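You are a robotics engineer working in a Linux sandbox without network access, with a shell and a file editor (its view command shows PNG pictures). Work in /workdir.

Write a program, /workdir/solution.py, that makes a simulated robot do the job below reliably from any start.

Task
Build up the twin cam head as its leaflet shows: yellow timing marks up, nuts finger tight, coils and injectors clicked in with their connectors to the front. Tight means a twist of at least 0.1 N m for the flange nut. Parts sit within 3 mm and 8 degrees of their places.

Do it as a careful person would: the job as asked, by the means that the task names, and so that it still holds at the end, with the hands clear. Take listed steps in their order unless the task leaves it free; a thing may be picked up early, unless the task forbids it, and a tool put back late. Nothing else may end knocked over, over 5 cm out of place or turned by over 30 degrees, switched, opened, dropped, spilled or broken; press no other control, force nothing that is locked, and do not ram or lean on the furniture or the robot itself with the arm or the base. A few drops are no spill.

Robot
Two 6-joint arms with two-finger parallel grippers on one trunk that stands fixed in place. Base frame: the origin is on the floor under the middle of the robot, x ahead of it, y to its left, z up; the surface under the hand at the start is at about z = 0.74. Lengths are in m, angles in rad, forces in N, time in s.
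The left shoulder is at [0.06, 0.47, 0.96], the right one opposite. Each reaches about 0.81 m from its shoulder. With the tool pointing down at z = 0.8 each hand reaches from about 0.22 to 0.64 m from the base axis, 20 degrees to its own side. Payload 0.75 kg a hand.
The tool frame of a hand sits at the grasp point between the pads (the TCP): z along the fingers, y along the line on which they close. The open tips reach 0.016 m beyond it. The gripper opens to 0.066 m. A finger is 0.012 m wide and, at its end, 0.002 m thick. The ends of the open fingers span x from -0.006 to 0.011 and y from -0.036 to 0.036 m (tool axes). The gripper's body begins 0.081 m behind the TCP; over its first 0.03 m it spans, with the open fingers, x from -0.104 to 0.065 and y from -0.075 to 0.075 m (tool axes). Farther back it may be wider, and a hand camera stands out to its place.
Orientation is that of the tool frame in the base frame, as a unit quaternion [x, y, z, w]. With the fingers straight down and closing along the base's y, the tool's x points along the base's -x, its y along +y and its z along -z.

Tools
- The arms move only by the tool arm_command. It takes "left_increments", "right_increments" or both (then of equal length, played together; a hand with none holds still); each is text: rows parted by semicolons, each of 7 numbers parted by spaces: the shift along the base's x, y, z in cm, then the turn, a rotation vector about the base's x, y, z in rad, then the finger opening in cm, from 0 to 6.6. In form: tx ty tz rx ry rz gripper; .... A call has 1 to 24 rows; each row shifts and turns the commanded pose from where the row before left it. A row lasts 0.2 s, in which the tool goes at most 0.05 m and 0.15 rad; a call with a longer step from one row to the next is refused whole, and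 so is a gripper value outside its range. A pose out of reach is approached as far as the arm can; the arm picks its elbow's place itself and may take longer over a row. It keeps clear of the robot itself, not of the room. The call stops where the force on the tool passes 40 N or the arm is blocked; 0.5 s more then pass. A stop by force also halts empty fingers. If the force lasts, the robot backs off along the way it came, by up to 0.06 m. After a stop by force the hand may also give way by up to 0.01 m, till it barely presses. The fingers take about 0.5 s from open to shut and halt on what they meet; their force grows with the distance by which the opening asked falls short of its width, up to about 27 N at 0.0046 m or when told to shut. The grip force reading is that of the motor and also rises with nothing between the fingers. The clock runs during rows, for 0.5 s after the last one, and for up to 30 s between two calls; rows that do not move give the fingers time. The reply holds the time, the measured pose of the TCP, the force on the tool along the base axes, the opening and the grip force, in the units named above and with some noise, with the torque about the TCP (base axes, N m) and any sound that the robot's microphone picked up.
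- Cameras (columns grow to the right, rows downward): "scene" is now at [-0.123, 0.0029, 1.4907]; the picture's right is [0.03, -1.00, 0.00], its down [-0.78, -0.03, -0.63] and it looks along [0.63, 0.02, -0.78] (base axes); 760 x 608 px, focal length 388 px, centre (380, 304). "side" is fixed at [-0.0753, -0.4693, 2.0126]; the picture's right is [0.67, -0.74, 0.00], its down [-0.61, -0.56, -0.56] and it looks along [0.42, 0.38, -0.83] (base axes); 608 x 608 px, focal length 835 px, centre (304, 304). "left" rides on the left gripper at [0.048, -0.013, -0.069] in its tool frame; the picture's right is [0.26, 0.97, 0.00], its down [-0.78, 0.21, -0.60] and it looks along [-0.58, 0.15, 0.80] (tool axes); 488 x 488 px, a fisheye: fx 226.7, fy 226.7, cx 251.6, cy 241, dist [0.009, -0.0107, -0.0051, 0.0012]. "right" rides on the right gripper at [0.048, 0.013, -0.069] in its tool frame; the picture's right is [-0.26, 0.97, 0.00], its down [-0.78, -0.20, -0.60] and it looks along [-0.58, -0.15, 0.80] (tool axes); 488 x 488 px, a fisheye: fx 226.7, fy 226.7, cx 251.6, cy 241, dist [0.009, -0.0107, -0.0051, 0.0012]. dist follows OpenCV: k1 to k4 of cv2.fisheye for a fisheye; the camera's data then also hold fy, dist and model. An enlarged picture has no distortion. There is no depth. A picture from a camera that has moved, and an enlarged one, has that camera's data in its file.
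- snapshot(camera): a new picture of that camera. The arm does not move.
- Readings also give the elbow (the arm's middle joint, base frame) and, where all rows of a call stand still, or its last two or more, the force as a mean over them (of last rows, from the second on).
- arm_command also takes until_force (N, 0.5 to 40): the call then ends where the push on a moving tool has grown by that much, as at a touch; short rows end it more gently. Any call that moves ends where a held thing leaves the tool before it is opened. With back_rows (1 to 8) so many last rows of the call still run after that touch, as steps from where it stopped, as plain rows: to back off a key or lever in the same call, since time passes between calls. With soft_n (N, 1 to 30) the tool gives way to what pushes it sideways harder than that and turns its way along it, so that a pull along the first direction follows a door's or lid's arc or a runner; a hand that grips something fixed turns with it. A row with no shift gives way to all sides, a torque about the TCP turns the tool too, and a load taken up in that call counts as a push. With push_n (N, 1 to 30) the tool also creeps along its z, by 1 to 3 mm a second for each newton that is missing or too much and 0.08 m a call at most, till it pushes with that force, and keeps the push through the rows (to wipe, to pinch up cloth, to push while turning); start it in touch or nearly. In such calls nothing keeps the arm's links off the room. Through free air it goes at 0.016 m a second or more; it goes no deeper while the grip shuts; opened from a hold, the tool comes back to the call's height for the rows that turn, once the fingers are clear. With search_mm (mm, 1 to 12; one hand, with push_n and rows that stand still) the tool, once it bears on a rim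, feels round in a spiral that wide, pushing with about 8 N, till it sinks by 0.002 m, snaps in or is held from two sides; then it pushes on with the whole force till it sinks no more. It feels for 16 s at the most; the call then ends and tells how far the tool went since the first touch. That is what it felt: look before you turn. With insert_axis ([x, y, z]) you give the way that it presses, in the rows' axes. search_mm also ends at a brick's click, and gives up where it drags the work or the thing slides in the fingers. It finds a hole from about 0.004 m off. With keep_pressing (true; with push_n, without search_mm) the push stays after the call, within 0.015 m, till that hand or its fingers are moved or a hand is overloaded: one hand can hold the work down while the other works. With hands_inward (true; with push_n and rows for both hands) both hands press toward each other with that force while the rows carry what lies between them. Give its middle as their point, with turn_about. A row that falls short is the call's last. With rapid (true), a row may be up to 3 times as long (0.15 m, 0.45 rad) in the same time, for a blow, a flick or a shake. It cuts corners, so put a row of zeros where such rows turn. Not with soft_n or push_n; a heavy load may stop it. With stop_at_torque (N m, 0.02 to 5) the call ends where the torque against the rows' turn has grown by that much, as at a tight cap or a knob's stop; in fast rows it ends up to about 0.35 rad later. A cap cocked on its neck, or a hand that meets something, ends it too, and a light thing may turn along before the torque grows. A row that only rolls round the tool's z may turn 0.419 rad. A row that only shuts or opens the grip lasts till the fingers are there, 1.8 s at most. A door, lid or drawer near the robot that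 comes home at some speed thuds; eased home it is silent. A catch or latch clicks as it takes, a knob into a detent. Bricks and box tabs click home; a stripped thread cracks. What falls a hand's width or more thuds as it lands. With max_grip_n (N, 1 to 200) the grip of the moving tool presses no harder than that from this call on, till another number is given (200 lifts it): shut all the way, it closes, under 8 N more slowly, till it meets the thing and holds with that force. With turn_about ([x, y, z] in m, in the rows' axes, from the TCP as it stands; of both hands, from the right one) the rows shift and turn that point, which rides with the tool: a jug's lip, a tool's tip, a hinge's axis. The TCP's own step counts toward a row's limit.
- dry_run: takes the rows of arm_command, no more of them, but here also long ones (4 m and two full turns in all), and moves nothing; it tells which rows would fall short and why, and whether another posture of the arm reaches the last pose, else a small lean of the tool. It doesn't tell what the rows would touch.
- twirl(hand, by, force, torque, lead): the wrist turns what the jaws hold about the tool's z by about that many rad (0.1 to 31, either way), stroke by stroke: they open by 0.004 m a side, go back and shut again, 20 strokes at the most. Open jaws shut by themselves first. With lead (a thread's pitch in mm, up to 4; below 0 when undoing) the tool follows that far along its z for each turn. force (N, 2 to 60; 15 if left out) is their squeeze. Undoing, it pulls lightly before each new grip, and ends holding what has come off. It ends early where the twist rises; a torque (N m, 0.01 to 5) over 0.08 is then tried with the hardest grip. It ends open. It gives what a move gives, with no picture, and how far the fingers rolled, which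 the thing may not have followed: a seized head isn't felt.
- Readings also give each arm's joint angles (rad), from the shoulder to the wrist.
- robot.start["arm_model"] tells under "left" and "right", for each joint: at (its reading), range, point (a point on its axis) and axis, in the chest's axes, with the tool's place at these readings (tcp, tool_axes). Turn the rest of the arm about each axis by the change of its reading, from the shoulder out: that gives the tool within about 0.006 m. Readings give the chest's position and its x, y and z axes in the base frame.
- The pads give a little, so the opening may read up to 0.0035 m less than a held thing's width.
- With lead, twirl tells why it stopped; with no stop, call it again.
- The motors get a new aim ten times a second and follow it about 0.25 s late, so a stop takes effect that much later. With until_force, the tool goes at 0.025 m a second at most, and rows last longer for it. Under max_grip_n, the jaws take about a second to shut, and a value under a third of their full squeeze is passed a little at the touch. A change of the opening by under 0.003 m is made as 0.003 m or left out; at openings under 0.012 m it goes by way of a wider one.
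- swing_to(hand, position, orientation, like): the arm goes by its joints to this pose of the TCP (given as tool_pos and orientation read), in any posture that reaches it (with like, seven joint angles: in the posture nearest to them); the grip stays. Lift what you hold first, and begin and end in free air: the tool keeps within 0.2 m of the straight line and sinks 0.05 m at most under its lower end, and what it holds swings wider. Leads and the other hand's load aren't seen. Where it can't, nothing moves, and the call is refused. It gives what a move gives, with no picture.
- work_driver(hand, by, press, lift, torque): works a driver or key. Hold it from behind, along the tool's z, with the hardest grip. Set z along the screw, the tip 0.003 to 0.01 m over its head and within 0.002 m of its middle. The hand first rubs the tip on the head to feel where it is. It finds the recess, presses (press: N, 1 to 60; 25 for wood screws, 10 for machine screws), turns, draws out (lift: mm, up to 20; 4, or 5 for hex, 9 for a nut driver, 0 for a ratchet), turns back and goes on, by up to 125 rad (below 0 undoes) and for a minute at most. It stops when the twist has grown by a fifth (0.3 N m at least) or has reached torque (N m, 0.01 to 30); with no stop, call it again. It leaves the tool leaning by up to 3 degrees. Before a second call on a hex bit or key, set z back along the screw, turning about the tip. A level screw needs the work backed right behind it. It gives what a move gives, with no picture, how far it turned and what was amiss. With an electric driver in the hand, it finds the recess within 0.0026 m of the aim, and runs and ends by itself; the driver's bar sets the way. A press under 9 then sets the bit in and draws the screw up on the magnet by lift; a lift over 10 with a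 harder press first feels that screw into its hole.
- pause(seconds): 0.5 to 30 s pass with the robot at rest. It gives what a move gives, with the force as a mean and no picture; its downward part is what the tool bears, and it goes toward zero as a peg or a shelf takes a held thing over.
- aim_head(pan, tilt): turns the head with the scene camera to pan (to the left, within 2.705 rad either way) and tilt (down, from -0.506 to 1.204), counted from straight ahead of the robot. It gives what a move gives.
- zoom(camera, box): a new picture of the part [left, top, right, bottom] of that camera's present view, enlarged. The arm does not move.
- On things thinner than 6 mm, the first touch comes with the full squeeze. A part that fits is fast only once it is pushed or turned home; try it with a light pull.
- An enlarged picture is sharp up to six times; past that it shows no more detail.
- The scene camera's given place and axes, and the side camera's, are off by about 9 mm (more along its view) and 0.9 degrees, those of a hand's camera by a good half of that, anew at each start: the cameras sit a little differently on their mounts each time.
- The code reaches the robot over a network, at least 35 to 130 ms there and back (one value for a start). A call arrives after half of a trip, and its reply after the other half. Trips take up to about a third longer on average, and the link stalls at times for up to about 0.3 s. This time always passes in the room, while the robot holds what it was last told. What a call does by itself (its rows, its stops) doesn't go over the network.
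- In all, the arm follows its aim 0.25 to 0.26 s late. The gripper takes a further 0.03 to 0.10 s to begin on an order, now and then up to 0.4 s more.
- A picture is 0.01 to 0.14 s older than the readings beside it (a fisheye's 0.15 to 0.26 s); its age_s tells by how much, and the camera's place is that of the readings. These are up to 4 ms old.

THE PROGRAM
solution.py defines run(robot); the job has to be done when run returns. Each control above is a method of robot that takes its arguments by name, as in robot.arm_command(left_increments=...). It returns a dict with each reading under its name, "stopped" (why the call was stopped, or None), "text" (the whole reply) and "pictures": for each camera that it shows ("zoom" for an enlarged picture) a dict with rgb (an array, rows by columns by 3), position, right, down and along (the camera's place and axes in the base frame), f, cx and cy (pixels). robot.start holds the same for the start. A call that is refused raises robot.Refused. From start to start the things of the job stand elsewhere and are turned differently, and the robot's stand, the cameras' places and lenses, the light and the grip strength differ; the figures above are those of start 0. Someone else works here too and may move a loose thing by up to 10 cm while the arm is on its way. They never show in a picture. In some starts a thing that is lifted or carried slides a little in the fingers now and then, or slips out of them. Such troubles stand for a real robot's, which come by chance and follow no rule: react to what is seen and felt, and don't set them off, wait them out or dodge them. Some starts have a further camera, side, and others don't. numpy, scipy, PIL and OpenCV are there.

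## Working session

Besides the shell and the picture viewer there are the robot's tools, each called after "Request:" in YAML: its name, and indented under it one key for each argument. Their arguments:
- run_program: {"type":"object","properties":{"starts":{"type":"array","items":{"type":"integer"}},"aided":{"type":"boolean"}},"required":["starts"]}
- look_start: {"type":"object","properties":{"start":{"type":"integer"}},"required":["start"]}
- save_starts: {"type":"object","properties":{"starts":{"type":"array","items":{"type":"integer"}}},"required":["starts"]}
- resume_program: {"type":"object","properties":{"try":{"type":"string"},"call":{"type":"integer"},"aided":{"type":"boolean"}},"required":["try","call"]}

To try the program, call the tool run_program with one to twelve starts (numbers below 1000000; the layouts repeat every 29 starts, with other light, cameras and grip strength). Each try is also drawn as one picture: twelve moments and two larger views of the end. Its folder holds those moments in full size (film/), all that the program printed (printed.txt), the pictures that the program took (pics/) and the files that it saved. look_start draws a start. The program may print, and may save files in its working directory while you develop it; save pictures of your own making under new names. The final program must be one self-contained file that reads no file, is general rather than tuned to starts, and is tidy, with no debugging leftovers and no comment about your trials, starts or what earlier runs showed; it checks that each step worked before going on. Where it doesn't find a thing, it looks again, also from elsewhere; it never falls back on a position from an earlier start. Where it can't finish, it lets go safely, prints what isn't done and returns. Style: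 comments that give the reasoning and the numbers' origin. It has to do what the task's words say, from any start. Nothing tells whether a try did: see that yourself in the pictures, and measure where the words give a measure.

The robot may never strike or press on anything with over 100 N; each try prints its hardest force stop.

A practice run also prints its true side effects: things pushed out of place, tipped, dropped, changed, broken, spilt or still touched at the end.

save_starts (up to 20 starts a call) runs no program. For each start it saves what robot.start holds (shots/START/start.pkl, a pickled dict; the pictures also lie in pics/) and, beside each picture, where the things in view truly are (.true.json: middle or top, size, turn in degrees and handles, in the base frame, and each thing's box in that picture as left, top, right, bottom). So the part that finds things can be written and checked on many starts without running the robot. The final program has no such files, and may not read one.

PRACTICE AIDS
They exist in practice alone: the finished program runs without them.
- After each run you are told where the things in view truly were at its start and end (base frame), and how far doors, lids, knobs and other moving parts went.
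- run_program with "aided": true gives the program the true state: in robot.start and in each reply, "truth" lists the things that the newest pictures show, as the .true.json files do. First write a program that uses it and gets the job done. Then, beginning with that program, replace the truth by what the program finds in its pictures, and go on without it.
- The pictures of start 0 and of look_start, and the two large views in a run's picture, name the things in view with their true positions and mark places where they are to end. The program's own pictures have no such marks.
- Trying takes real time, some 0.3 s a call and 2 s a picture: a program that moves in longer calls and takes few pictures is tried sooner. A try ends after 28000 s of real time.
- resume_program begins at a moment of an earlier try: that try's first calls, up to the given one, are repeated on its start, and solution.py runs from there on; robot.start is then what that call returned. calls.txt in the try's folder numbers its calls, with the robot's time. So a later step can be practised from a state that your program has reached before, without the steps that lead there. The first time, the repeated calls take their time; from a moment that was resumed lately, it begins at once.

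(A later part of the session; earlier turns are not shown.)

```bash
cd /workdir && wc -l src/*.py exp/*.py logwrap.py && cat mk.sh && cat src/j_job.py
```

```text
    88 src/a_geom.py
   366 src/b_vision.py
   181 src/c_shapes.py
    58 src/d_kin.py
   390 src/e_arm.py
    34 src/f_look.py
    88 src/g_plan.py
   119 src/g_survey.py
    91 src/h_parts.py
   257 src/i_cell.py
   270 src/j_job.py
    44 exp/base.py
    58 exp/common.py
    26 exp/e1.py
    16 exp/e10.py
    22 exp/e11.py
    21 exp/e12.py
    21 exp/e13.py
    22 exp/e14.py
    25 exp/e15.py
    19 exp/e16.py
    15 exp/e17.py
    23 exp/e18.py
    29 exp/e19.py
    18 exp/e2.py
    11 exp/e20.py
    10 exp/e21.py
    17 exp/e3.py
    15 exp/e4.py
    26 exp/e5.py
    43 exp/e6.py
    15 exp/e7.py
    21 exp/e8.py
    20 exp/e9.py
     2 exp/full.py
    31 exp/patch.py
     5 exp/r1.py
    39 logwrap.py
  2556 total
#!/bin/bash
# mk.sh exp/eN.py : sources up to y_, the experiment and the logging wrapper
cd /workdir; cat src/[a-y]_*.py "$@" logwrap.py > solution.py; python3 -m py_compile solution.py


# ---------------------------------------------------------------- the job

class Job(Cell):
    """The leaflet's steps.  The head is within the left arm's reach only, so the right one fetches."""

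    @property
    def area(self):
        """The kit lies round the head.  Farther off stands other work, with nuts of its own."""
        return self.head.T[:3, 3], 660

    def survey(self):
        """Find the kit with the scene camera; if something is missing, look again from another angle."""
        self.park(self.left, self.right)
        for pan, tilt in ((0, 0.85), (0.15, 0.75), (-0.15, 0.95)):
            self.scene = Scene(self.robot, pan, tilt)
            try:
                return self.find_kit(self.scene.tiles())
            except Trouble as trouble:
                log(trouble)
                missing = trouble
        raise missing

    def find_kit(self, tiles):
        views, self.things = [view for view, _ in tiles], []
        self.head, tray, stand, cradle = fixtures = [
            Body(name, np.eye(4), shape()) for name, shape in
            (("head", head_shape), ("tray", tray_shape), ("stand", stand_shape), ("cradle", cradle_shape))]
        self.tappets = [Tappet(shift(x, y, 2.8), tray) for x in (28, -28) for y in (-78, -26, 26, 78)]
        self.injectors = [Injector(shift(0, y, 66.4), stand) for y in (82, 36)]
        self.coils = [Coil(shift(0, y, 109.2), stand) for y in (-18, -78)]
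        self.camshafts = [Camshaft(shift(x, 0, 33.4), cradle) for x in (-32, 32)]
        stock = self.tappets + self.injectors + self.coils + self.camshafts
        for k, fixture in enumerate(fixtures):
            bodies = [fixture] + [part for part in stock if part.parent is fixture]
            plans = [Plan(view, middle, 360, 2) for view, middle in tiles]
            if not any(locate(plans, bodies, rests, self.things, 3, up=3 if k else 8) > 0.62
                       for rests in np.array_split(standing(3), 15)):
                raise Trouble(f"the {fixture.name} is nowhere to be seen")
            self.things += bodies
            q = self.scene.level(views, fixtures[:k + 1], self.things)
            log('level', fixture.name, '%.2f' % q, six(to_six(fixture.T)))
        for part in stock:
            part.attach(None)
        Fit(views, stock, {part: part.lying for part in stock}, self.things, (3, 2, 1.5, 1))
        self.marks = list(self.things)
        self.bridges, self.nuts = [Bridge(), Bridge()], [Nut() for _ in STUDS]
        for parts, step, yaws in ((self.bridges, 3, standing(3, 180)), (self.nuts, 1.2, standing(15, 60))):
            plans = [Plan(view, middle, 330, step) for view, middle in tiles]
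            for part in parts:
                if locate(plans, [part], yaws, self.things, near=self.area) < part.plain:
                    raise Trouble(f"a {part.name} is nowhere to be seen")
                log('found', part.name, six(to_six(shift(595, 125, 740) @ inv(self.head.T) @ part.T)))
                self.things.append(part)
        for shaft in self.camshafts:
            red, _, blue = views[1].colours(views[1].project(shaft.centre[None] * 0 + shaft.T[:3, 3] + 8 * Z))[0]
            shaft.side = 1 if red > blue else -1       # blue goes to the inlet's side, red to the exhaust's
            log('band', red, blue)
        for parts in (self.camshafts, self.bridges, self.nuts):     # the near ones lie in the way of the far ones
            parts.sort(key=lambda part: part.centre[0])

    def calibrate(self):
        """Teach each arm where its hand truly is, from its camera's views of the kit."""
        head = self.head.T[:3, 3]
        sights = {self.left: ((-145, 205, 190, -20, 15), (-65, 95, 190, -30, 35), (5, 25, 190, -45, 45)),
                  self.right: ((-175, -375, 190, 20, 20), (-75, -225, 190, 45, 35), (-55, -375, 160, 15, 25))}
        for arm, poses in sights.items():
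            if find_camera_mount(arm).quality() < 0.7:
                raise Trouble(f"the {arm.side} camera does not show the fingers")
            arm.opening, good = 36, 0
            for *offset, azimuth, tilt in poses * 2:
                arm.go(pose(head + offset, aim(azimuth * DEG, tilt * DEG)))
                before = arm.hand.T
                fit = sight(arm, self.marks, arm.snapshot())
                log('sight', fit and round(fit.quality(), 2), six(difference(arm.hand.T, before)))
                if fit:
                    arm.seen(fit.covariance[arm.hand])
                    good += 1
                if good == 3:
                    break
            else:
                raise Trouble(f"the {arm.side} camera does not show the kit")
            self.park(arm)

    # -- the steps

    def fit_tappet(self, tappet, bore):
        """It is let go when 8 mm deep, and slides down the rest of its 13 mm."""
        arm, seat = self.left, self.head.T @ shift(*bore, DECK - 13)
        self.take(tappet, [shift(z=3) @ seat], tappet.fit)
        seat = shift(z=-3) @ self.best_turn(arm, tappet, shift(z=3) @ seat, inv(tappet.T))[0]
        self.put_in(arm, shift(z=13) @ seat, np.zeros(3), 8, tappet.gripped)
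        self.let_go(arm, 35)
        arm.go(within_reach(arm, shift(z=20) @ arm.hand.T), pace=10)
        self.check_seated(arm, tappet, seat, (0.3, 0.3, 4, 0.01, 0.01, 0.001))

    def fit_camshaft(self, shaft, side):
        """Its flat tail meets its slot 14.5 mm above the saddles, with 2 mm of play, and the thrust
        collars have as much between the bearing walls."""
        arm, seat = self.left, self.head.T @ shift(45 * side, 0, SADDLE)
        ends = np.array([(0, -115, 0), (0, 95, 0)])

        def lower(height, **options):
            arm.go(shift(z=height) @ seat @ inv(shaft.T), pace=4, **options)
            log('   lower', height, six(difference(shaft.world, seat)), arm.force, 'load %.1f strain %.1f' % (arm.drive.load, arm.drive.strain(arm.q)))
            return apply(shaft.world, ends) - apply(seat, ends)

        self.take(shaft, [seat], shaft.fit)
        travel(arm, shift(z=42) @ seat @ inv(shaft.T), self.others())
        for _ in range(3):
            self.look(arm, shaft, shaft.gripped)
            lower(32)
            for height in (25, 22, 19, 20, 19):
                if np.abs(lower(height)[:, :2]).max() < 1.2 and height < 25:
                    break
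            if lower(8, free=False)[:, 2].max() < 12.5 and lower(-1, free=False)[:, 2].max() < 4:
                self.let_go(arm, 33)
                return self.check_seated(arm, shaft, seat, (1, 1, 2, 0.01, 0.05, 0.01))
            lower(30, free=False)
        raise Trouble("the camshaft does not go in")

    def fit_bridge(self, bridge, y):
        arm, seat = self.left, self.head.T @ shift(0, y, SADDLE)
        self.take(bridge, [seat], bridge.fit)
        seat, rise = self.best_turn(arm, bridge, seat, inv(bridge.T))[0], STUD_TIP - SADDLE
        self.put_in(arm, shift(z=rise) @ seat, np.array([(-70, 0, 0), (70, 0, 0)]), rise - 2, bridge.gripped)
        self.let_go(arm, 28)
        self.check_seated(arm, bridge, seat, (1, 1, 2, 0.01, 0.02, 0.01))

    def plan_strokes(self, nut, seat):
        """The fingers' tilt, and the longest swing round the stud that the arm then manages with ease.
        Closing fingers turn a nut on by the 15 degrees that bring its flats in line, so a swing of 45
        degrees takes it from flat to flat."""
        arm, plans = self.left, []
        near = [b for b in self.others(nut) if np.linalg.norm(b.T[:3, 3] - seat[:3, 3]) < 200]
        for swing, tilt in itertools.product((45, 105), range(20, 57, 2)):
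            hands = [shift(z=z) @ seat @ turn(a * swing * DEG * Z) @ nut_grasp(tilt) for a, z in ((-0.5, 0), (0, 8), (0.5, 8))]
            least = min(ease(arm, T) for T in hands)
            if least > 0:
                room = min(clearance(apply(T, hand_points(arm, 28)), near, 3) for T in hands)
                plans.append((min(least, 0.7) + swing / 400 * (least > 0.45) - (room < 1.5) - tilt / 2000, tilt, swing * DEG))
        if not plans:
            raise Trouble("a stud is out of reach")
        log(' strokes', max(plans)[:2], max(plans)[2] / DEG)
        return max(plans)[1:]

    def fit_nut(self, nut, stud):
        arm, foot = self.left, apply(self.head.T, (*stud, SADDLE + BRIDGE_HEIGHT))
        seat = pose(foot, rot(arm.kinematics.bearing(foot) * Z))
        tilt, swing = self.plan_strokes(nut, seat)
        if nut.placed:
            start = shift(z=nut.T[2, 3] - foot[2]) @ seat @ turn(swing / 2 * Z) @ nut_grasp(tilt)
            arm.opening = 28
            travel(arm, within_reach(arm, backed(start, 20)), self.others())
            nut.placed = self.look(arm, nut, (0.3, 0.3, 2, 0.003, 0.003, 0.25)) > 0.45
            if not nut.placed:
                raise Trouble("the nut is not on its stud")
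            arm.go(shift(z=nut.T[2, 3] - foot[2]) @ seat @ turn(swing / 2 * Z) @ nut_grasp(tilt), pace=6)
        else:
            self.take(nut, [], [nut_grasp(min(tilt, 54))])
            # The nut's chamfer takes the stud's tip 2 mm deep, before the threads meet.
            self.put_in(arm, shift(z=STUD_TIP - SADDLE - BRIDGE_HEIGHT) @ seat, np.zeros(3), 1.0, nut.gripped, within=0.6)
            arm.slide(nut.T[:3, 3], (0, 0, -2), free=False)
            self.look(arm, nut, nut.gripped)
            log('  ON?', six(difference(nut.world, seat)))
            nut.attach(None)
            arm.held, nut.placed, nut.T = None, True, shift(z=7.5) @ seat
        try:
            self.run_down(nut, seat, nut_grasp(tilt), swing)
        finally:
            self.let_go(arm, 28)

    def run_down(self, nut, seat, grasp, swing):
        """Turn the nut, stroke by stroke, till it is down and stays put while the fingers are dragged
        round its corners.  That takes about 0.2 N m, and forces them apart by up to 2 mm."""
        arm, foot, middle = self.left, seat[:3, 3], yaw_of(seat)
        height, unseen, seen, stuck, last, bias = nut.T[2, 3] - foot[2], 0.0, None, [], False, np.zeros(3)
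        for count in range(90):
            # The last strokes end at two angles in turn: a nut that follows them can't look unmoved.
            last = last or height < 0.5
            angle = wrap(azimuth_of(arm.hand.T) - middle) + swing / 2 - 14 * DEG * (last and count % 2)
            while angle > 5 * DEG and ease(arm, about(foot, -angle) @ arm.hand.T) < -0.2:
                angle -= 3 * DEG
            arm.orbit(arm.hand.T, foot, -angle, PITCH * angle / (2 * np.pi), free=False, opening=0, push=np.r_[-Z, 0, 0, 0])
            forced, drop, yaw = arm.width > NUT_FLATS, PITCH * (angle + 15 * DEG) / (2 * np.pi), azimuth_of(arm.hand.T)
            height, unseen = max(height - drop, 0), unseen + drop
            nut.T = pose(foot + height * Z, rot(yaw * Z))
            log('  stroke %.0f w %.1f h %.1f' % (angle / DEG, arm.width, height), 't', arm.reply['t'], end=' ')
            if height < 1.0:
                swing = 45 * DEG
            goal = shift(z=height) @ seat @ turn(swing / 2 * Z) @ grasp
            back = wrap(middle - azimuth_of(arm.hand.T)) + swing / 2
            arm.orbit(about(foot, -back) @ shift(*bias) @ goal, foot, back, opening=28)
            bias = np.clip(bias - 0.4 * (arm.hand.T - goal)[:3, 3], -2, 2)
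            log('back', (arm.hand.T - goal)[:3, 3])
            if unseen > PITCH or forced or last:
                unseen = 0.0
                if self.look(arm, nut, (0.3, 0.3, 0.7, 0.003, 0.003, 0.25)) < 0.35:
                    raise Trouble("the nut is not on its stud")
                height = max(height + np.clip(nut.T[2, 3] - foot[2] - 0.3 - height, -0.7, 0.7), 0)     # it looks 0.3 mm too high
                last = (last or forced) and height < 1.2
                unmoved = last and seen is not None and abs(wrap(yaw_of(nut.T) - seen, 60 * DEG)) < 5 * DEG
                stuck, seen = stuck + [forced] if unmoved else [], yaw_of(nut.T)
                log('   height %.2f seen %.2f yaw %.0f' % (height, nut.T[2, 3] - foot[2], seen / DEG), stuck, nut_truth(self, arm, foot))
                goal = shift(z=height) @ seat @ turn(swing / 2 * Z) @ grasp
                if len(stuck) >= 2 and any(stuck):
                    log('  TIGHT')
                    return
            for _ in range(3):
                if np.linalg.norm((goal - arm.hand.T)[:3, 3]) > 1.8:
                    arm.slide(np.zeros(3), (goal - arm.hand.T)[:3, 3], upright=1)
        raise Trouble("the nut does not get tight")

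    def click_in(self, part, rim):
        """Push an injector or a coil down its bore, harder and harder, till it is heard to snap in."""
        arm, mouth = self.left, self.head.T @ shift(*rim) @ shift(z=part.length)
        seat, tip = shift(z=-part.depth) @ mouth, -part.length * Z
        self.take(part, [mouth, seat], part.fit)
        # Its dark tip shows well against the bench, but not against the bore.
        travel(arm, shift(-105, 155, 67 + part.length) @ self.head.T @ inv(part.T), self.others())
        self.look(arm, part, part.gripped)
        self.put_in(arm, mouth, tip, min(part.depth - 4, 19), (0.3, 0.1, 0.3, 0.002, 0.002, 0.005), within=0.5)
        for short in (14, 3, -1):
            if part.world[2, 3] > seat[2, 3] + short + 1:
                arm.go(shift(z=short) @ seat @ inv(part.T), pace=6, free=False)
                log('   deeper', six(difference(part.world, seat)), arm.force)
        if part.world[2, 3] > seat[2, 3] + 5:
            raise Trouble(f"the {part.name} jams in its bore")
        point = apply(part.T, -40 * Z)
        for force in (10, 16, 22, 26, 30, 33, 36, 39, 42):
            done = arm.press(point, force)
            log('   press', force, six(difference(part.world, seat)), arm.force, arm.reply.get('heard'))
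            if arm.reply.get("heard") or not done:
                break
        heard = arm.reply.get("heard")
        arm.press(point, 2)
        self.let_go(arm, part.opening - 2)
        self.check_seated(arm, part, seat, (0.5, 0.5, 3, 0.01, 0.01, 0.05))
        if not heard:
            raise Trouble(f"the {part.name} did not click")

    # -- the whole

    def steps(self):
        return ([(self.fit_tappet, *pair) for pair in zip(self.tappets, BORES)]
                + [(self.fit_camshaft, shaft, shaft.side) for shaft in self.camshafts]
                + [(self.fit_bridge, *pair) for pair in zip(self.bridges, (-95, 95))]
                + [(self.fit_nut, *pair) for pair in zip(self.nuts, STUDS)]
                + [(self.click_in, part, (*port, BOSS_TOP)) for part, port in zip(self.injectors, PORTS)]
                + [(self.click_in, part, (*well, WELL_TOP)) for part, well in zip(self.coils, WELLS)])

    def do(self, step, part, place):
        for attempt in range(4):
            log('=====', step.__name__, place, 'attempt', attempt, 't', max(self.left.reply['t'], self.right.reply['t']), 'call', self.robot.n)
            try:
                self.free_hands(keep=None if part.fetch else part)
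                if not part.placed and part is not self.left.held and (attempt or part not in self.marks):
                    self.find(part)
                return step(part, place)
            except Trouble as trouble:
                log('TROUBLE', trouble, truth_of(self, part))
                print('trouble:', step.__name__, place, trouble, 'call', self.robot.n)
        raise Trouble(f"the {part.name} could not be fitted")

    def free_hands(self, keep=None):
        for arm in (self.left, self.right):
            if arm.held not in (None, keep):
                arm.go(within_reach(arm, shift(z=20) @ arm.hand.T), pace=6, free=False)
                self.set_down(arm, self.best_turn(arm, arm.held, self.free_spot(arm.held), inv(arm.held.T))[0])
```

```bash
cd /workdir && cat src/i_cell.py
```

```text
# ---------------------------------------------------------------- handling

def backed(hand, by):
    """The hand drawn back from a grasp: upwards as far as the fingers' faces let it."""
    return shift(*by * unit(Z - hand[2, 1] * hand[:3, 1])) @ hand


class Cell:
    """The two arms, the scene camera and all that is known to stand on the bench."""

    def __init__(self, robot):
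        self.robot = robot
        self.left, self.right = Arm(robot, "left"), Arm(robot, "right")
        self.scene = None
        self.things = []        # everything that a hand must keep clear of
        self.marks = []         # those of them whose places are sure enough to steer by

    def others(self, *parts):
        return [b for b in self.things if b not in parts and b.parent is None]

    def mark(self, part, sure):
        self.marks = [b for b in self.marks if b is not part] + [part] * sure

    def park(self, *arms):
        """To the side, where the arm hides nothing of the kit and is out of the other's way."""
        for arm in arms:
            side = 1 if arm is self.left else -1
            goal = pose((280, side * 440, 930), aim(-side * 10 * DEG))
            if np.linalg.norm(difference(goal, arm.hand.T)[:3]) > 40:
                travel(arm, goal, self.others())

    # -- choosing poses

    def merit(self, arm, hand, opening, obstacles, rise=30):
        """1 for a pose that is easy to reach and has 4 mm of room, less for a worse one."""
        askew = abs(wrap(arm.kinematics.bearing(hand[:3, 3]) - azimuth_of(hand)))
        if askew > 140 * DEG:
            return -9.0
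        least = min(ease(arm, hand), ease(arm, shift(z=rise) @ hand))
        if least > 0:
            room = clearance(apply(hand, hand_points(arm, opening)), obstacles, 4) / 4
            least = least * room if room > 0 else room
        return least - 0.1 * askew

    def best_turn(self, arm, part, T, grasp):
        """The best of the ways to have the part at T in this grasp, and its merit."""
        near = [b for b in self.others(part) if np.linalg.norm(b.T[:3, 3] - T[:3, 3]) < 330]
        merits = [self.merit(arm, T @ S @ grasp, part.opening - 3, near + [Body("", T @ S, part.shape)]) for S in part.turns]
        return T @ part.turns[np.argmax(merits)], max(merits)

    def best_grasp(self, arm, part, places, grasps):
        """The grasp that serves best at all these places of the part; earlier ones are preferred."""
        best, choice = -np.inf, None
        for k, grasp in enumerate(grasps):
            worst = np.inf
            for T in places:
                if worst > best:
                    worst = min(worst, self.best_turn(arm, part, T, grasp)[1] - 0.15 * k / len(grasps))
            if worst > best:
                best, choice = worst, grasp
        log(' grasp', part.name, arm.side, 'merit %.2f' % best, 'tool', choice[:3, 2], choice[:3, 3])
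        return choice, best

    def free_spot(self, part):
        """A pose on the bench for handing the part over: about equally near both shoulders, with room round it."""
        spots = sorted(itertools.product(range(280, 421, 20), range(-80, 81, 20)), key=lambda p: np.hypot(p[0] - 340, p[1]))
        poses = [shift(*p, BENCH) @ turn(part.stage_yaw * Z) @ part.rest for p in spots]
        points, others = skin(Body("", np.eye(4), part.shape)), self.others(part)
        return max(poses, key=lambda T: clearance(apply(T, points), others, 45, bench=False))

    # -- looking

    def look(self, arm, part, doubts):
        """Find the hand and the part anew in the hand's pictures.  Returns how well the part shows."""
        marks = [b for b in self.marks if b is not part]
        wide = arm.snapshot()
        sighted = sight(arm, marks, wide)
        span = 2 * wide.f * (part.reach + 22) / np.linalg.norm(part.centre - arm.camera.world[:3, 3])
        views = [wide] + ([arm.zoom(wide, wide.project(part.centre), span)] if span < 300 else [])
        obstacles, believed, hand = arm.fingers + self.others(), part.T, arm.hand.T
        unsure = 0 if sighted or part is arm.held else 2.5
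        cast_about(views[-1], [part], part, np.hypot(doubts, [unsure] * 3 + [0] * 3), obstacles, blurs=(6, 4, 2), tries=1200)
        fit = Fit(views, marks * bool(sighted) + [part], {arm.hand: arm.calibration.doubt(arm.q) * 4, part: doubts},
                  obstacles, (4, 3, 2, 1.5, 1, 1), {part: believed})
        show(fit, part.name)
        quality = fit.quality([part], views[-1])
        log('  look', part.name, 'marks', sighted and round(fit.quality(marks), 2), 'part %.2f %.2f' % (quality, fit.quality([part])), six(to_six(inv(believed) @ part.T)), 'hand', six(difference(arm.hand.T, hand)))
        if quality < 0.35:
            part.T = believed
            arm.hand.T = arm.hand.T if sighted else hand
        arm.seen(fit.covariance[arm.hand] if sighted else None)
        return quality

    def spot(self, part):
        """Check with the scene camera that the part is about where it was, and make its place exact."""
        view, believed, others = self.scene.view(part.centre, part.reach + 60), part.T, self.others(part)
        doubts = level_doubts(part.T, 3, max(part.lying[5], 0.02) * (part.lying[5] > 0.001), 0.3)
        doubts += as_covariance((0, 0, 0, *part.lying[3:5], 0))
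        cast_about(view, [part], part, doubts, others, blurs=(6, 3, 2), tries=1500)
        fit = Fit([view], [part], {part: doubts}, others, (4, 2.5, 1.5, 1, 1), {part: believed})
        show(fit, 'spot_' + part.name)
        log('  spot', part.name, '%.2f' % fit.quality(), six(difference(part.T, believed)))
        if fit.quality() < part.plain:
            part.T = believed
        return fit.quality() >= part.plain

    def find(self, part):
        """Look for a part that is not where it was: near there, then all over the bench."""
        self.park(self.left, self.right)
        if self.spot(part):
            return
        last, step = part.centre, min(3.0, part.reach / 9)
        rests = standing(min(15, 200 / part.reach), 360 / len(part.turns), part.rest)
        for views in (lambda: [(self.scene.view(last, 150 + part.reach), last)], self.scene.tiles):
            if locate([Plan(view, middle, 330, step) for view, middle in views()], [part], rests, self.others(part), near=self.area) > part.plain:
                log('  FOUND', part.name, six(to_six(part.T)))
                return
        part.T = shift(*last - part.centre) @ part.T
        raise Trouble(f"the {part.name} is nowhere to be seen")

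    # -- picking and placing

    def pick(self, arm, part, grasp):
        """Take the part in this grasp and lift it clear."""
        part.T = self.best_turn(arm, part, part.T, grasp)[0]
        self.mark(part, False)
        arm.opening = part.opening
        travel(arm, backed(part.T @ grasp, 28), self.others())
        if self.look(arm, part, part.lying) < 0.4:
            raise Trouble(f"the {part.name} is not where it was")
        goal = part.T @ grasp
        arm.go(backed(goal, 14), pace=8)
        arm.sink(np.zeros(3), goal[:3, 3], 1.3, back=unit(backed(goal, 1)[:3, 3] - goal[:3, 3]), tries=7)
        log('  at', six(difference(arm.hand.T, goal)))
        if np.linalg.norm(difference(arm.hand.T, goal)[:3]) > 3.5:
            self.let_go(arm, part.opening)
            raise Trouble(f"the fingers do not get to the {part.name}")
        arm.grip(0)
        log('  grip %.1f' % arm.width, six(difference(arm.hand.T, goal)), arm.reply[arm.side + '_grip_force'])
        if not part.width - 3.5 < arm.width < part.width + 1.5:     # the pads give up to 3.5 mm
            self.let_go(arm, part.opening)
            raise Trouble(f"the fingers missed the {part.name}")
        part.attach(arm.hand)
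        part.T[1, 3] -= apply(part.T, grasp[:3, 3])[1]      # the fingers centre what they hold
        arm.held = part
        if part.weight:
            arm.bear(part.weight)
        arm.go(shift(z=25) @ arm.hand.T, pace=8, free=False)
        log('  lifted', six(difference(arm.hand.T, goal)), arm.force, 't', arm.reply['t'], 'call', self.robot.n)

    def let_go(self, arm, opening):
        """Open the fingers and draw them back."""
        part, arm.held = arm.held, None
        if part:
            if part.weight:
                arm.bear(0)
            part.attach(None)
        arm.grip(opening)
        arm.go(within_reach(arm, backed(arm.hand.T, 28)), pace=10)

    def set_down(self, arm, T):
        """Lower the held part to that pose on the bench, till it bears."""
        part = arm.held
        travel(arm, shift(z=14) @ T @ inv(part.T), self.others())
        self.look(arm, part, part.gripped)
        arm.go(shift(z=10) @ T @ inv(part.T), pace=8)
        for _ in range(8):
            before = part.world[2, 3]
            height = before - T[2, 3]
            arm.slide(part.T[:3, 3], (0, 0, -max(3, height - 3)), upright=1, free=height > 8)
            log('   lower', six(difference(part.world, T)), arm.force[2])
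            if height < 5 and before - part.world[2, 3] < 0.8:
                break
        self.let_go(arm, part.opening)
        part.T = pose((*part.T[:2, 3], T[2, 3]), T[:3, :3])

    def hand_over(self, part):
        """Have the right hand put the part where the left one can take it."""
        arm, spot = self.right, self.free_spot(part)
        self.park(self.left)
        grasp, merit = self.best_grasp(arm, part, [part.T, spot], part.fetch)
        if merit < -0.3:
            raise Trouble(f"no hand can get at the {part.name}")
        self.pick(arm, part, grasp)
        if part.weight > 3:     # the shoulder can lift that much only nearer to itself
            arm.go(shift(x=min(0, 480 - part.centre[0]), z=10) @ arm.hand.T, pace=10)
        self.set_down(arm, self.best_turn(arm, part, spot, grasp)[0])
        self.park(arm)

    def take(self, part, places, grasps):
        """Get the part into the left hand, in a grasp that will also do at those places."""
        if part is self.left.held:
            return
        for handed in (False, True):
            grasp, merit = self.best_grasp(self.left, part, [part.T], grasps)
            if handed or merit > 0.6 or not part.fetch:
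                break
            self.hand_over(part)
            self.find(part)
        self.pick(self.left, part, self.best_grasp(self.left, part, [*places, part.T], grasps)[0])

    def enter(self, arm, points, rims, depth, within):
        """Lower these points of the held part through these rims, that deep.  A part that stops
        short is lifted out again: pushing on would only skid it or wedge it."""
        part = arm.held
        local = apply(part.T, points)
        arm.sink(local, rims, within, above=1.8)
        misses = np.reshape(rims - apply(arm.hand.T, local), (-1, 3))
        log('   poised', -misses.ravel())
        stuck = 0
        for _ in range(9):
            before = misses[:, 2].mean()
            if before > depth:
                return True
            if stuck > 2 or (stuck and before < 0.5):
                break
            if stuck:       # caught in the mouth, on an edge
                arm.press(local.reshape(-1, 3).mean(0), 2 + stuck, 1.5 * stuck)
            else:
                misses[:, :2] *= 0.6
                misses[:, 2] = -min(max(4, 3.5 - before), max(depth + 2 - before, 3))
                arm.slide(local, misses, free=False)
            misses = np.reshape(rims - apply(arm.hand.T, local), (-1, 3))
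            log('   press' if stuck else '   down', -misses.ravel(), arm.force[2])
            stuck = stuck + 1 if misses[:, 2].mean() < before + 0.7 else 0
        return misses[:, 2].mean() > depth

    def put_in(self, arm, mouth, points, depth, doubts, within=0.7):
        """Bring the held part to the pose where these points of it meet their rims, and on by that depth."""
        part = arm.held
        travel(arm, shift(z=14) @ mouth @ inv(part.T), self.others())
        for _ in range(4):
            self.look(arm, part, doubts)
            for height in (10, 8, 6):       # the shifts that follow leave the turn as it is
                arm.go(shift(z=height) @ mouth @ inv(part.T), pace=8)
                log('  go miss', six(difference(part.world, shift(z=height) @ mouth)))
                if np.linalg.norm(difference(part.world, mouth)[3:]) < 0.6 * DEG:
                    break
            done = self.enter(arm, points, apply(mouth, points), depth, within)
            log('  ENTER', done, six(difference(part.world, mouth)), 'call', self.robot.n)
            if done:
                return
            arm.go(shift(z=14) @ mouth @ inv(part.T), pace=5, free=False)
        raise Trouble(f"the {part.name} does not go in")

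    def check_seated(self, arm, part, seat, doubts):
        """Look that the part lies in its seat; from then on it serves as a mark."""
        part.T = seat
        quality = self.look(arm, part, doubts)
        miss = difference(part.T, seat)
        log('  SEATED?', part.name, '%.2f' % quality, six(miss))
        if quality < 0.4 or np.linalg.norm(miss[:3]) > 2.5 or np.linalg.norm(miss[3:]) > 6 * DEG:
            raise Trouble(f"the {part.name} is not in its seat")
        part.T = seat
        self.mark(part, True)
```

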